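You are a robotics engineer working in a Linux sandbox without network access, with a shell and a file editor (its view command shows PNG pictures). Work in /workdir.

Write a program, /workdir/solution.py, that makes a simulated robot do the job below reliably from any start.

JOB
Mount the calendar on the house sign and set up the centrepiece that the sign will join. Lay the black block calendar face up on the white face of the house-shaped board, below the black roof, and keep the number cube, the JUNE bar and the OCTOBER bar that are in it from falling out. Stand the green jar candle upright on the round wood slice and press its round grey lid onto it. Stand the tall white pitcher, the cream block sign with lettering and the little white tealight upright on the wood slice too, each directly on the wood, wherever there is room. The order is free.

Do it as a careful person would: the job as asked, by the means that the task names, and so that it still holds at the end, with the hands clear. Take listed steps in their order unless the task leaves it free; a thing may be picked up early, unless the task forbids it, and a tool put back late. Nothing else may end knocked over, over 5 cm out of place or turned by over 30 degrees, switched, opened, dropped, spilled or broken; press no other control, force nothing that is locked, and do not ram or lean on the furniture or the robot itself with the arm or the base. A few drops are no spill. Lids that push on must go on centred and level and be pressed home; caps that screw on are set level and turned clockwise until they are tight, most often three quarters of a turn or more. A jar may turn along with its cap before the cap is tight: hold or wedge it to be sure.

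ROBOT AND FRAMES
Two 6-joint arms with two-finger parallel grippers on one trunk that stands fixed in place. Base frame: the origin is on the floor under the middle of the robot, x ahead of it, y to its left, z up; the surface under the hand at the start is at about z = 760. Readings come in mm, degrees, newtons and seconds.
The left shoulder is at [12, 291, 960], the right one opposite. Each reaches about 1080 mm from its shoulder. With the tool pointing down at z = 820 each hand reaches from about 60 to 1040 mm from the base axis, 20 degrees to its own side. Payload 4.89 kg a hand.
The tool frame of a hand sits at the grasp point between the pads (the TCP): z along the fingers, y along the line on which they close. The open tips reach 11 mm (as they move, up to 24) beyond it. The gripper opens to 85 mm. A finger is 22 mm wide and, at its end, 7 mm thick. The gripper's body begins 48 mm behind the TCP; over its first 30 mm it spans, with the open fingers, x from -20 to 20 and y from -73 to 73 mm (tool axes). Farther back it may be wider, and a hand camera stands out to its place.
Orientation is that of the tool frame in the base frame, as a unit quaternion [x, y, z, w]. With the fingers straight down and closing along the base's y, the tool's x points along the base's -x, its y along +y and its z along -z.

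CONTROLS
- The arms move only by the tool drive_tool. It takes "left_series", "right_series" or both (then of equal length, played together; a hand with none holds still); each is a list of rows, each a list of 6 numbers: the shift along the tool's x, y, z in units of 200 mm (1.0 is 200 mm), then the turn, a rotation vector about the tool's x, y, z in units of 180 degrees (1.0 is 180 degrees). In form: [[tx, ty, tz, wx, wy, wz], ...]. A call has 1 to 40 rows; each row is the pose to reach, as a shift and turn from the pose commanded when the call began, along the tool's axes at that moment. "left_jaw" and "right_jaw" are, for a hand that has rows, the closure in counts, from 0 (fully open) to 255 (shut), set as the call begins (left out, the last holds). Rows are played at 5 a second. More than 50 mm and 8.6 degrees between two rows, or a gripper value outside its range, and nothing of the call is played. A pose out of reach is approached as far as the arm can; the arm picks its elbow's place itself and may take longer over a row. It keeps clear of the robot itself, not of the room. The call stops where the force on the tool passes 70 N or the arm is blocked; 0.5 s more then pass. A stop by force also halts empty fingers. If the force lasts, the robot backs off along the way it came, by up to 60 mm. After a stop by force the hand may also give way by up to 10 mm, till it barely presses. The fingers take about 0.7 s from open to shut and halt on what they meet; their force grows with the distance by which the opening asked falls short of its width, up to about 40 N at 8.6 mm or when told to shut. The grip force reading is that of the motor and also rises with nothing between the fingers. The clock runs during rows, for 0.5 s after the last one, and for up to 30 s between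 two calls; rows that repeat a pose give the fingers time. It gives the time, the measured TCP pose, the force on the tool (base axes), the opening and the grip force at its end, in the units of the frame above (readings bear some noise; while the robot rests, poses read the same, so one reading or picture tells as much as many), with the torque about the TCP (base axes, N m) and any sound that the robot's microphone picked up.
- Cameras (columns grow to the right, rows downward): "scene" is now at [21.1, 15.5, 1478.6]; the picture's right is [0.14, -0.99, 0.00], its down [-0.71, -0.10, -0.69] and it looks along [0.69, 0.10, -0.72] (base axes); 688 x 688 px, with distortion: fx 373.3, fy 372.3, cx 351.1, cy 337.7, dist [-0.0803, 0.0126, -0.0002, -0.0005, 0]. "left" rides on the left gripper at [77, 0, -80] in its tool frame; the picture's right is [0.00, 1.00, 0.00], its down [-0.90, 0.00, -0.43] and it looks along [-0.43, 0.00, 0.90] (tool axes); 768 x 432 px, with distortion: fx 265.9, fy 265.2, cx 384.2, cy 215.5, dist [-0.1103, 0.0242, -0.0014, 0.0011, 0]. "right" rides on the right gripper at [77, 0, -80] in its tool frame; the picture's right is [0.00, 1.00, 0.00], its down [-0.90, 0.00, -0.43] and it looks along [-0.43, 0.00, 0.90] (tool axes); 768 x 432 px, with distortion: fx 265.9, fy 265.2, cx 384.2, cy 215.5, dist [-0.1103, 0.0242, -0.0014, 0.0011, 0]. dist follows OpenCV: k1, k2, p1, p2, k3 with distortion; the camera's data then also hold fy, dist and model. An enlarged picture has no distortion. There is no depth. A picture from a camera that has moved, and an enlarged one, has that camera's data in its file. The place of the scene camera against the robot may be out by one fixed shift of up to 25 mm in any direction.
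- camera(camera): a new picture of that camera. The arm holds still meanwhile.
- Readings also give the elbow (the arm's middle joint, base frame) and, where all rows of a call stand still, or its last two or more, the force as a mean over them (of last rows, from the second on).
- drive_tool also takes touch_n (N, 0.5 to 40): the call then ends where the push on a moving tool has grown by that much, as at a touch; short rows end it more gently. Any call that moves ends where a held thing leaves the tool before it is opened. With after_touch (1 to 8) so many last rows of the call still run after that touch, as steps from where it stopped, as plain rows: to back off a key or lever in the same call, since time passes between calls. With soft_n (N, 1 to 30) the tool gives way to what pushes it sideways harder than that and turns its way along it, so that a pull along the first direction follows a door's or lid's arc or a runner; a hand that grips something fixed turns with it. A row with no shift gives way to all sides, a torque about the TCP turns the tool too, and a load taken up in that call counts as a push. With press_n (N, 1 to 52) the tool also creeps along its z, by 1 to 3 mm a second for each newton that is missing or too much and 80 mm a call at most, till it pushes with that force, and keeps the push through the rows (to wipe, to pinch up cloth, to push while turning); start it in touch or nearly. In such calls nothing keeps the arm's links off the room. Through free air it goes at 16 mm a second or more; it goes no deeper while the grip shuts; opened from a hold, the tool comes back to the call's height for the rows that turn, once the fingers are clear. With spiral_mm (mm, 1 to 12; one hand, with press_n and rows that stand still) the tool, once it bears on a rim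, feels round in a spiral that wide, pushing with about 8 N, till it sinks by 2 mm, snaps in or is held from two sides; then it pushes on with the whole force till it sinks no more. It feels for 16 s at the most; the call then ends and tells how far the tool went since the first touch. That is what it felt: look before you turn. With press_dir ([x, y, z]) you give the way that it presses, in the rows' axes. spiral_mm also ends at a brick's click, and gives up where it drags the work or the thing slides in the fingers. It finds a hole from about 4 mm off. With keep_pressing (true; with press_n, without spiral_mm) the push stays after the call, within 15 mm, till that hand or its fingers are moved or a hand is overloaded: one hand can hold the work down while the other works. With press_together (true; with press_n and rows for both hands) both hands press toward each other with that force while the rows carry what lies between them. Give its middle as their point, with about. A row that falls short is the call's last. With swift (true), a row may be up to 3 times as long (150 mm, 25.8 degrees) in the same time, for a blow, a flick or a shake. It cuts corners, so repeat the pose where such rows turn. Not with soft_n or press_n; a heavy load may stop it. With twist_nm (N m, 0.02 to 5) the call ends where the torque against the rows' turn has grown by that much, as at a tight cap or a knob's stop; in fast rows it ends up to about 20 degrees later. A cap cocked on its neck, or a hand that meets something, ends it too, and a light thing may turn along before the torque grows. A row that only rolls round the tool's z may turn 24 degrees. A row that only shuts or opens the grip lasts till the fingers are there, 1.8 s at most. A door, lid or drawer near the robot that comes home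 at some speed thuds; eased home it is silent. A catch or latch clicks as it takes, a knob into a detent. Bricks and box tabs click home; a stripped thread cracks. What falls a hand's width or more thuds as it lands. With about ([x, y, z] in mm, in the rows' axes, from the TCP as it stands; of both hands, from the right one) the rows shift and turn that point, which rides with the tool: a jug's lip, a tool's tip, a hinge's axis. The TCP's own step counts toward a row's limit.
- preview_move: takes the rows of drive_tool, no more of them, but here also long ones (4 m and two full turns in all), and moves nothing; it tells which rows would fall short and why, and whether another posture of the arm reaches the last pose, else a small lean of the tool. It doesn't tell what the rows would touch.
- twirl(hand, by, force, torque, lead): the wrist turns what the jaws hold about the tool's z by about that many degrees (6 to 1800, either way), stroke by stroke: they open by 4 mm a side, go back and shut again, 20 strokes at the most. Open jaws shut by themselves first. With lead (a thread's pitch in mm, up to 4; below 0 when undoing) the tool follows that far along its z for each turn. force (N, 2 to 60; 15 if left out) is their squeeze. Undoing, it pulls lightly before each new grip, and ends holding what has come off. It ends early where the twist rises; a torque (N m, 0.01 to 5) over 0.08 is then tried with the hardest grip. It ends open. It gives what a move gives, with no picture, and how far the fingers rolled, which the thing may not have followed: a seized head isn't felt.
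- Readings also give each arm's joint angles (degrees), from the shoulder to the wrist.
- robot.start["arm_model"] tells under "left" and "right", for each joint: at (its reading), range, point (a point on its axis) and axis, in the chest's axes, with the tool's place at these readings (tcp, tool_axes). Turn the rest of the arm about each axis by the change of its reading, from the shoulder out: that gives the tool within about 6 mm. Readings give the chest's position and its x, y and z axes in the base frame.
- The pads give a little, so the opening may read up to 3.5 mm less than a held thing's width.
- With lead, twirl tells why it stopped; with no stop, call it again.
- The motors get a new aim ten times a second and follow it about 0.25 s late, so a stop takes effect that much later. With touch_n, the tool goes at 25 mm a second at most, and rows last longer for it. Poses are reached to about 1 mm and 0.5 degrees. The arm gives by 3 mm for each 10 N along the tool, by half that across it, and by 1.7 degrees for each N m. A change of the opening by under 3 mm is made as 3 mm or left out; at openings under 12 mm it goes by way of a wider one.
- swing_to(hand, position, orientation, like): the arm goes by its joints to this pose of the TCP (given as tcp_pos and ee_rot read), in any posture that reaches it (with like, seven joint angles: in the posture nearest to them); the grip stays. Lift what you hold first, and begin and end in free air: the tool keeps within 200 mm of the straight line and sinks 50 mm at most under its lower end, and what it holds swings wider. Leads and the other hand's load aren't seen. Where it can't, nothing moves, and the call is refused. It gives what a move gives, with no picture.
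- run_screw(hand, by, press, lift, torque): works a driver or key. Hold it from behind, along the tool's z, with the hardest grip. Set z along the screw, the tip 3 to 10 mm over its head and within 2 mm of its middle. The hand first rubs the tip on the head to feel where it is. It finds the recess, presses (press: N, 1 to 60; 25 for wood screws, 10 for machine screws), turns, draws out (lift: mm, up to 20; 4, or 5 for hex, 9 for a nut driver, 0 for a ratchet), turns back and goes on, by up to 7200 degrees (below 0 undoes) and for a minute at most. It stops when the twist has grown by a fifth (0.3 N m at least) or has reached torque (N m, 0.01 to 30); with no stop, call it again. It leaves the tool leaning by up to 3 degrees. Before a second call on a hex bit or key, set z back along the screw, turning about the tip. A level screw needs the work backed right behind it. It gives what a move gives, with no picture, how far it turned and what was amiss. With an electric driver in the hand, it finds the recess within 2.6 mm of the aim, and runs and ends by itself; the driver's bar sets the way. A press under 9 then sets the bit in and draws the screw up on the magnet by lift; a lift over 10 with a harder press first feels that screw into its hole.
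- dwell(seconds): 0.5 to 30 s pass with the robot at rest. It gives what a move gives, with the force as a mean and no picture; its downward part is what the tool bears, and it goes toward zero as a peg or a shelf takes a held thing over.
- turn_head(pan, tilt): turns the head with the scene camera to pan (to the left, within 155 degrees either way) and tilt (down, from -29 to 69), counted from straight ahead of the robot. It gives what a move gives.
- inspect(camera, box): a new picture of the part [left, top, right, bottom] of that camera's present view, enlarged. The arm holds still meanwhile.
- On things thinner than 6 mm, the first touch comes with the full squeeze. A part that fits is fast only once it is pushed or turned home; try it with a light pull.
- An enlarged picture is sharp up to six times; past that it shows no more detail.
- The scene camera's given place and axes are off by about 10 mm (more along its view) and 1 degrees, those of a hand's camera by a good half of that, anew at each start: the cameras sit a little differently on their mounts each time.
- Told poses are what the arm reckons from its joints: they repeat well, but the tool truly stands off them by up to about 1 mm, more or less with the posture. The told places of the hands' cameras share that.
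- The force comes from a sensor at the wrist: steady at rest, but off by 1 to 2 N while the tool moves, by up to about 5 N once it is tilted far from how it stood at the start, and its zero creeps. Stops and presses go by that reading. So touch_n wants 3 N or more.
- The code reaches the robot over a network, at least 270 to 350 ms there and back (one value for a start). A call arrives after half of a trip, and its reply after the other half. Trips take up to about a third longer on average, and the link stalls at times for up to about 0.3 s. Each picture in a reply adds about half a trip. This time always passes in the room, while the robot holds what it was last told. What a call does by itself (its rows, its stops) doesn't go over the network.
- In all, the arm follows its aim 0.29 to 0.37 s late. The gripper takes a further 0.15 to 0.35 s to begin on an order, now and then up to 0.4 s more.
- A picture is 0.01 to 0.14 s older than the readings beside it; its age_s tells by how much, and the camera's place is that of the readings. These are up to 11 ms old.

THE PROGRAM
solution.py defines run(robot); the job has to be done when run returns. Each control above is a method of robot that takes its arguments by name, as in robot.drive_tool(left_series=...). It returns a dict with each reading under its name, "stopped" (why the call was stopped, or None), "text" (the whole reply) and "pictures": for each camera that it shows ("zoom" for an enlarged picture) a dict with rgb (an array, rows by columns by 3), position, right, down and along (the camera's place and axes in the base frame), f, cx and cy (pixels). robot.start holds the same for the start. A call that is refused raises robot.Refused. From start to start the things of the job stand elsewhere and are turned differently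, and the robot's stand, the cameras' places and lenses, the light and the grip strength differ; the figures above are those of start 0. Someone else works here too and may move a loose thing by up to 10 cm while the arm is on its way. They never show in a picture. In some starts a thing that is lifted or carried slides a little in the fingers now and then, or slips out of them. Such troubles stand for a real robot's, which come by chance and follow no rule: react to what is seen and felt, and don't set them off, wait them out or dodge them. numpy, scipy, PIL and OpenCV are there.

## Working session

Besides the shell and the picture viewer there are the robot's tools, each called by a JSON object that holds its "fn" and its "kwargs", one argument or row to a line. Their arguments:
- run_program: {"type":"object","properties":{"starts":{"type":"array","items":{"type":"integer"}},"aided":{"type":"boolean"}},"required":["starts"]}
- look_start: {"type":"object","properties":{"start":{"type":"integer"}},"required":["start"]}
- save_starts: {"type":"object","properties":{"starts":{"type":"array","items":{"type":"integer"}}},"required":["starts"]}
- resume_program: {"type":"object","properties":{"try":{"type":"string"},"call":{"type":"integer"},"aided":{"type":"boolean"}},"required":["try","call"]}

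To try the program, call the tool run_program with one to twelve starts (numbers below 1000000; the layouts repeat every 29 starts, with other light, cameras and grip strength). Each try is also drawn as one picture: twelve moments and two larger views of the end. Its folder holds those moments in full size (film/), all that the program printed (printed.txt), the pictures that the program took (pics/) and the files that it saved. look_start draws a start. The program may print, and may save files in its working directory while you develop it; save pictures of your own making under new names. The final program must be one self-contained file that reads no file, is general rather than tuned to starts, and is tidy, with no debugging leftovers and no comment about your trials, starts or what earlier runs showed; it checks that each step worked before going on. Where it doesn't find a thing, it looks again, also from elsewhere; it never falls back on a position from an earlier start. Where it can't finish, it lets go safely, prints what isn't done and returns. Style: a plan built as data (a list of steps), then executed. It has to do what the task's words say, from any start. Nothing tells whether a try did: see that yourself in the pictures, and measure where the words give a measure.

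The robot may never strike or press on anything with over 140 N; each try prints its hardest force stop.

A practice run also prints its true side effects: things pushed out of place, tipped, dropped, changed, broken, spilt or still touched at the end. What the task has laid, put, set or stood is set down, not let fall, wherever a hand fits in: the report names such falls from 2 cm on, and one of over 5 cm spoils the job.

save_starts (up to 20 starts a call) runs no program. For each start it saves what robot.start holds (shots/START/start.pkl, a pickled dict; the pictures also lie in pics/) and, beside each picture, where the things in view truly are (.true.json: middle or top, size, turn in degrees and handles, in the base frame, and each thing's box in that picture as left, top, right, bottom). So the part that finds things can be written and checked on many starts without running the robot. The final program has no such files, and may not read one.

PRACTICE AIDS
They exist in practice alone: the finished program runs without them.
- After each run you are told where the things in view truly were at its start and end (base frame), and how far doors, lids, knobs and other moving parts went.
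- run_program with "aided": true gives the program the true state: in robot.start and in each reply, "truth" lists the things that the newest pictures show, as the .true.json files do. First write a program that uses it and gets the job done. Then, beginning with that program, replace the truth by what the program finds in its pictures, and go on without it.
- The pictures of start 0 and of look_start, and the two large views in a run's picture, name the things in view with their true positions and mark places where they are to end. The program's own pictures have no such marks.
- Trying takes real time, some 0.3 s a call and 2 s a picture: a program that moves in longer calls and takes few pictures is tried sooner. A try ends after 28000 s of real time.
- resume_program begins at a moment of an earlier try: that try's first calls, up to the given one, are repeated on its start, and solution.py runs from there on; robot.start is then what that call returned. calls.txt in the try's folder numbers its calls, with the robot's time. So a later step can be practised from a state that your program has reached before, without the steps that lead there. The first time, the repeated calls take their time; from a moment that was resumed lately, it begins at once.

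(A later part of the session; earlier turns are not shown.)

```bash
cd /workdir && for r in 021 022 023 026 027; do echo == $r; cut -c1-330 runs/${r}_start204/printed.txt | head -14; done; for r in 024 025; do echo == $r; cut -c1-200 runs/${r}_start201/printed.txt | head -12; done
```

```text
== 021
 l [ 560.4 -179.5  800.6  -90.5    9.2   -0.1] F[ 0.5 16.  -1.3] w40.0 r [ 560.  -300.1  800.4   90.2    9.4   -0. ] F[  0.6 -15.7  -0.4] w40.3
20 l [ 559.2 -180.1  821.   -90.4    9.4   -0.1] F[ 1.1 15.2 -1. ] w40.0 r [ 560.2 -300.7  820.8   90.2    9.3   -0.1] F[  0.  -14.3  -0.9] w40.3
[('candle lid', [559.0, -240.0, 801.0], [102.0, 102.0, 14.0])]
40 l [ 560.1 -178.8  840.1  -90.4    9.4   -0.1] F[ 0.7 13.9 -0.7] w40.0 r [ 559.7 -299.6  840.1   90.1    9.5    0.1] F[  0.4 -14.   -0.7] w40.3
[('candle lid', [559.0, -239.0, 820.0], [102.0, 102.0, 14.0])]
70 l [ 560.4 -180.3  871.5  -90.4    9.5   -0. ] F[ 1.  10.4  1. ] w40.0 r [ 560.7 -299.4  870.6   90.1    9.6   -0. ] F[ 0.4 -9.6 -0.9] w40.3
[('candle lid', [487.0, -241.0, 770.0], [102.0, 102.0, 14.0])]
112 l [ 559.4 -183.4  912.4  -90.    10.1    0. ] F[ 1.1 -0.4 -0.7] w40.0 r [ 559.7 -296.2  912.9   89.7   10.2    0. ] F[ 0.4  0.1 -0.3] w40.3 heard: thud
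[]
== 022
20.77496857191314 53.028099527254426
down l [ 561.3 -173.1  781.   -90.     6.     0.2] F[ 0.6  0.  -0.1] w62.4 r [ 561.2 -306.4  781.2   90.2    6.4    0.1] F[0.3 0.4 0.2] w62.4
near l [ 560.8 -186.4  781.5  -90.1    6.     0.2] F[ 1.1  0.  -0.4] w62.4 r [ 561.  -293.8  780.7   90.2    6.4    0.1] F[ 0.4 -0.1  0.1] w62.4
sq l [ 561.  -187.6  780.4  -90.2    5.9    0.1] F[-0.1  3.7  0.3] w62.4 r [ 561.3 -291.9  780.6   90.2    6.3    0.2] F[ 1.5 -4.1  0.4] w62.7
sq l [ 560.7 -188.3  780.4  -90.3    5.6   -0.1] F[-1.  11.1  1. ] w63.4 r [ 561.1 -291.7  780.8   90.     6.     0. ] F[  2.2 -10.5  -0.6] w63.4
sq l [ 560.6 -188.   780.4  -90.2    5.3    0. ] F[-0.8 17.   0.6] w63.7 r [ 561.1 -290.5  780.7   89.8    5.7    0. ] F[  2.5 -16.7   0.8] w63.7
sq l [ 561.3 -188.9  780.1  -90.5    5.2   -0.1] F[-1.7 24.6  2.9] w64.0 r [ 561.6 -290.8  781.8   89.9    5.3   -0.2] F[  2.2 -24.    0.2] w63.7
sq l [ 561.1 -189.1  780.2  -90.4    5.    -0.3] F[-2.9 27.7  1. ] w64.0 r [ 561.4 -291.1  780.9   89.9    5.2   -0.3] F[  4.2 -26.8   1. ] w63.7
pinched lid [ -0.2   0.1 -13.5] tilt 0 l [ 561.1 -189.1  780.2  -90.4    5.    -0.3] F[-2.9 27.7  1. ] w64.0 r [ 561.4 -291.1  780.9   89.9    5.2   -0.3] F[  4.2 -26.8   1. ] w63.7
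15 lid [ -0.    0.6 -13.2] tilt 1 l [ 561.1 -188.6  795.4  -90.4    5.    -0.3] F[-3.  25.2 -1.5] w63.7 r [ 561.  -290.6  795.    89.7    5.3   -0.4] F[  4.8 -25.4   0. ] w63.7
40 lid [  0.7  -0.  -13. ] tilt 2 l [ 560.4 -188.8  821.8  -90.2    5.1   -0.2] F[-2.3 24.6  0.6] w63.7 r [ 560.3 -291.1  820.2   89.7    5.3   -0.4] F[  3.2 -24.6  -1.8] w63.7
Traceback (most recent call last):
== 023
20.77496857191314 53.028099527254426
down l [ 560.8 -172.5  780.8  -90.1    6.1    0.1] F[0.8 0.4 0.1] w62.4 r [ 561.  -307.2  781.2   89.8    5.8    0. ] F[0.6 0.3 0.7] w62.4
near l [ 561.  -185.4  780.5  -90.1    6.1    0.1] F[ 1.   0.6 -0.3] w62.4 r [ 560.8 -294.5  781.1   89.8    5.8    0. ] F[ 0.9  0.4 -0.1] w62.4
sq l [ 561.1 -187.5  780.9  -90.2    5.9    0.1] F[0.4 3.4 0. ] w62.4 r [ 561.  -292.2  780.3   89.9    5.8    0. ] F[ 0.7 -2.5  0.4] w62.7
sq l [ 561.1 -187.9  780.6  -90.3    5.7    0. ] F[-0.1  9.3  1.1] w62.7 r [ 561.3 -291.2  780.7   89.8    5.5   -0.2] F[ 2.2 -9.1 -0.1] w63.4
sq l [ 561.2 -188.5  780.5  -90.3    5.5    0. ] F[-0.2 14.3  2.2] w63.7 r [ 561.2 -291.2  780.8   89.8    5.3   -0.1] F[  3.1 -13.6   0. ] w63.7
sq l [ 561.1 -189.   780.6  -90.1    4.9   -0.3] F[-1.7 21.8  2.4] w64.0 r [ 561.7 -290.7  781.5   89.9    4.8   -0.2] F[  3.7 -21.    0.3] w64.0
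sq l [ 560.6 -189.2  780.5  -90.1    4.8   -0.4] F[-3.2 26.5  2. ] w63.7 r [ 560.8 -291.2  781.2   89.8    4.6   -0.4] F[  5.7 -25.5   0. ] w64.0
sq l [ 560.7 -188.6  780.4  -90.1    4.7   -0.6] F[-2.7 27.4  1.4] w63.7 r [ 561.2 -290.2  780.6   89.9    4.5   -0.4] F[  3.7 -27.    0.1] w64.0
pinched lid [  0.    0.4 -13.5] tilt 0 l [ 560.7 -188.6  780.4  -90.1    4.7   -0.6] F[-2.7 27.4  1.4] w63.7 r [ 561.2 -290.2  780.6   89.9    4.5   -0.4] F[  3.7 -27.    0.1] w64.0
15  lid [  0.    0.2 -12.9] tilt 1 l [ 560.8 -189.3  794.1  -90.1    4.6   -0.6] F[-3.2 26.7 -0.8] w63.7 r [ 561.1 -291.   795.7   89.8    4.5   -0.5] F[  3.8 -26.2  -1.1] w64.0
40  lid [ -0.4   0.5 -12.8] tilt 0 l [ 561.1 -188.4  821.4  -90.1    5.    -0.6] F[-2.7 24.5  0.1] w63.4 r [ 561.6 -290.6  820.3   89.8    4.5   -0.5] F[  3.4 -24.7  -1.6] w63.7
60 stopped in row 5 (right hand): the held thing left the tool; the comma lid [  1.3   0.3 -12. ] tilt 2 l [ 560.7 -190.3  842.   -88.9    5.2   -0.2] F[-0.7  5.2 -0.1] w66.9 r [ 560.6 -290.4  840.    88.5    4.7    0.1] F[ 1.8 -4.9 -0.1] w63.7
60  lid [ -9.8   9.7 -74.1] tilt 0 l [ 561.4 -190.7  841.4  -89.1    5.3   -0.2] F[0.8 0.1 0. ] w62.4 r [ 560.3 -288.7  840.8   89.     4.9   -0.1] F[ 0.1 -0.2  0.4] w62.1
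== 026
40 lid [  0.7  -0.5 -13.1] tilt 1 yaw -80.0 T[31. 67. -5.][-38. -42.  12.] l [ 560.2 -188.8  818.1  -89.2    4.    -0.4] F[ 1.7 22.7 -0.2] w62.4 r [ 560.4 -290.2  818.1   89.     4.    -0.2] F[ -0.2 -22.5  -1.7] w64.0
50 lid [  1.   -0.4 -13. ] tilt 1 yaw -81.0 T[26.  4. -7.][-32.  11.   7.] l [ 560.9 -188.8  831.3  -89.3    4.    -0.4] F[ 0.7 23.9 -0.7] w62.4 r [ 561.1 -290.3  830.6   89.     4.1   -0.3] F[  0.3 -23.5  -0.9] w63.7
60 lid [  1.1   0.2 -12.9] tilt 0 yaw -81.0 T[26. 38. -7.][-30. -27.   7.] l [ 560.9 -189.5  839.7  -89.4    4.    -0.4] F[ 0.3 23.5 -0.5] w62.4 r [ 560.9 -291.   840.1   88.8    4.1   -0.3] F[  0.3 -23.5  -1.3] w63.7
70 lid [  1.1  -0.3 -13.4] tilt 0 yaw -81.0 T[26. 15. -2.][-31.   2.  -1.] l [ 560.7 -188.9  850.1  -89.2    4.    -0.4] F[ 0.2 22.9 -0.9] w62.4 r [ 561.  -290.5  850.7   89.1    4.    -0.4] F[  0.9 -22.5  -0.6] w63.4
70 lid [  1.2  -2.2 -12.2] tilt 2 yaw -78.0 T[26. 10.  7.][-16.   9. -18.] l [ 560.8 -191.   850.2  -88.9    4.5   -0.2] F[-0.9 15.8 -1.9] w62.7 r [ 560.9 -288.7  850.2   88.6    4.1   -0.2] F[  2.  -16.    0.7] w73.0
== 027
0 lid [ 0.   0.  -8.4] tilt 0 yaw -90.0 T[12. 21. -5.][-6. 13. -4.] l [ 560.9 -201.4  775.2  -89.9   14.4    0.1] F[ 0.5 18.7  0. ] w86.1 r [ 561.1 -278.6  775.5   89.8   14.8    0. ] F[  1.1 -19.1   1.2] w86.1
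15 lid [ 0.5  0.2 -8.6] tilt 0 yaw -90.0 T[ 20.   0. -10.][-11.  25.  -8.] l [ 560.4 -200.7  789.5  -90.1   14.5    0. ] F[-1.1 17.7 -1.1] w86.1 r [ 560.7 -277.7  789.7   89.8   14.8    0. ] F[  2.8 -17.8  -0.3] w86.1
40 lid [ 0.4  0.1 -8. ] tilt 1 yaw -90.0 T[12.  6. -7.][-14.  12. -14.] l [ 560.6 -201.6  815.   -90.1   14.5    0. ] F[-1.8 16.2 -0.9] w86.1 r [ 560.6 -278.5  815.    89.6   14.8    0.1] F[  2.8 -16.   -0.3] w86.1
50 lid [ 0.   0.  -8.6] tilt 1 yaw -90.0 T[12.  7. -8.][-11.  17. -10.] l [ 560.8 -201.5  825.6  -90.1   14.5    0. ] F[-1.2 16.2 -0.7] w86.1 r [ 561.2 -278.5  825.6   89.6   14.8    0.1] F[  2.8 -16.2  -0.9] w86.1
60 lid [ 0.   0.4 -8.5] tilt 1 yaw -90.0 T[ 8. 13. -8.][-15.  15. -14.] l [ 560.9 -201.1  835.6  -90.2   14.5   -0.1] F[-1.5 15.1 -1. ] w86.1 r [ 561.1 -277.8  835.4   89.6   14.8    0.1] F[  3.2 -14.5  -0.9] w86.1
70 lid [-0.  -0.1 -8.7] tilt 1 yaw -90.0 T[ 14.  19. -14.][-11.  13. -16.] l [ 561.  -201.5  844.8  -90.2   14.5   -0.1] F[-2.4 16.4 -0.6] w86.1 r [ 561.1 -278.3  844.6   89.5   14.8    0.1] F[  4.4 -16.4  -1.1] w86.1
70 lid [ 0.2  0.  -8. ] tilt 0 yaw -90.0 T[ 17. -22. -17.][ -6.  45. -23.] l [ 560.8 -201.7  845.   -90.2   14.5   -0.1] F[-4.2 15.8 -0.8] w86.1 r [ 560.8 -278.4  845.    89.4   14.8    0.1] F[  5.6 -16.4  -1. ] w86.1
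40 lid [ 0.2  0.  -8. ] tilt 0 yaw -90.0 T[ 18.  10. -10.][-14.  16. -16.] l [ 560.7 -201.7  815.8  -90.2   14.5   -0.1] F[-2.3 16.1 -0.5] w86.1 r [ 560.8 -278.3  816.2   89.5   14.8    0.1] F[  4.1 -16.2   0.1] w86.1
70 lid [-0.1  0.3 -7.9] tilt 0 yaw -90.0 T[14. 14. -7.][ -9.  12. -17.] l [ 561.1 -201.   844.7  -90.2   14.5   -0.1] F[-1.9 14.8 -0.8] w86.1 r [ 561.1 -277.6  845.    89.5   14.8    0.1] F[  3.5 -14.8  -0.9] w86.1
40 lid [ 0.  -0.1 -8.6] tilt 0 yaw -90.0 T[ 17.   0. -15.][-14.  25. -23.] l [ 561.  -201.6  815.5  -90.2   14.5   -0.1] F[-4.  16.1 -0.6] w86.1 r [ 561.  -278.2  815.7   89.4   14.8    0.1] F[  5.7 -16.3  -0.3] w86.1
== 024
0 [ -0.7   0.8 -45.6] yaw 0 tilt 0 T[ 4. -2.  0.] r [ 502.7 -459.8  863.6  -45.2    0.1    0. ] F[-0.3 -0.4 -0.7] w24.8
1  [ -0.8   1.6 -44.6] yaw 0 tilt 0 T[ 9. -1.  1.] r [ 501.8 -398.6  863.6  -50.1   -0.1    0.2] F[-0.1 -0.7 -1.2] w24.8
2  [ -1.2   0.6 -45.3] yaw 0 tilt 0 T[4. 0. 1.] r [ 500.2 -336.6  863.3  -55.2    0.2   -0.2] F[ 0.1 -0.2 -1.2] w24.8
3  [ -1.    0.9 -45.1] yaw 0 tilt 0 T[ 7. -7.  1.] r [ 498.  -275.9  864.1  -60.1    0.1   -0.2] F[-0.4 -0.4 -1.3] w24.8
4  [ -1.7   0.9 -44.8] yaw 0 tilt 0 T[10. -8.  0.] r [ 496.7 -213.9  863.8  -65.1   -0.2    0.3] F[-0.6 -0.7 -1. ] w24.8
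5  [ -1.    0.6 -49.7] yaw 0 tilt 0 T[ 2. -2. -1.] r [ 495.  -153.6  862.7  -70.    -0.1    0.1] F[-0.1 -0.2 -0.4] w24.8
== 025
194.8 0 [ -0.7   0.8 -45.6] yaw 0 tilt 0 w24.8
199.9 1  [ -1.5   1.4 -45.2] yaw -0 tilt 1 w24.8
205.1 2  [ -1.6   0.6 -44.7] yaw 0 tilt 0 w24.8
210.2 3  [ -1.    0.8 -45.1] yaw -0 tilt 0 w24.8
215.3 4  [ -1.5   1.1 -45.4] yaw 0 tilt 1 w24.8
220.4 5  [ -1.1   0.7 -45.5] yaw -0 tilt 1 w24.8
225.9 6  [ -1.    0.9 -48. ] yaw 0 tilt 0 w24.8
231.3 7  [ -1.2   1.2 -48.1] yaw -0 tilt 0 w24.8
236.5 8  [ -1.8   1.8 -52. ] yaw 0 tilt 0 w24.8
```

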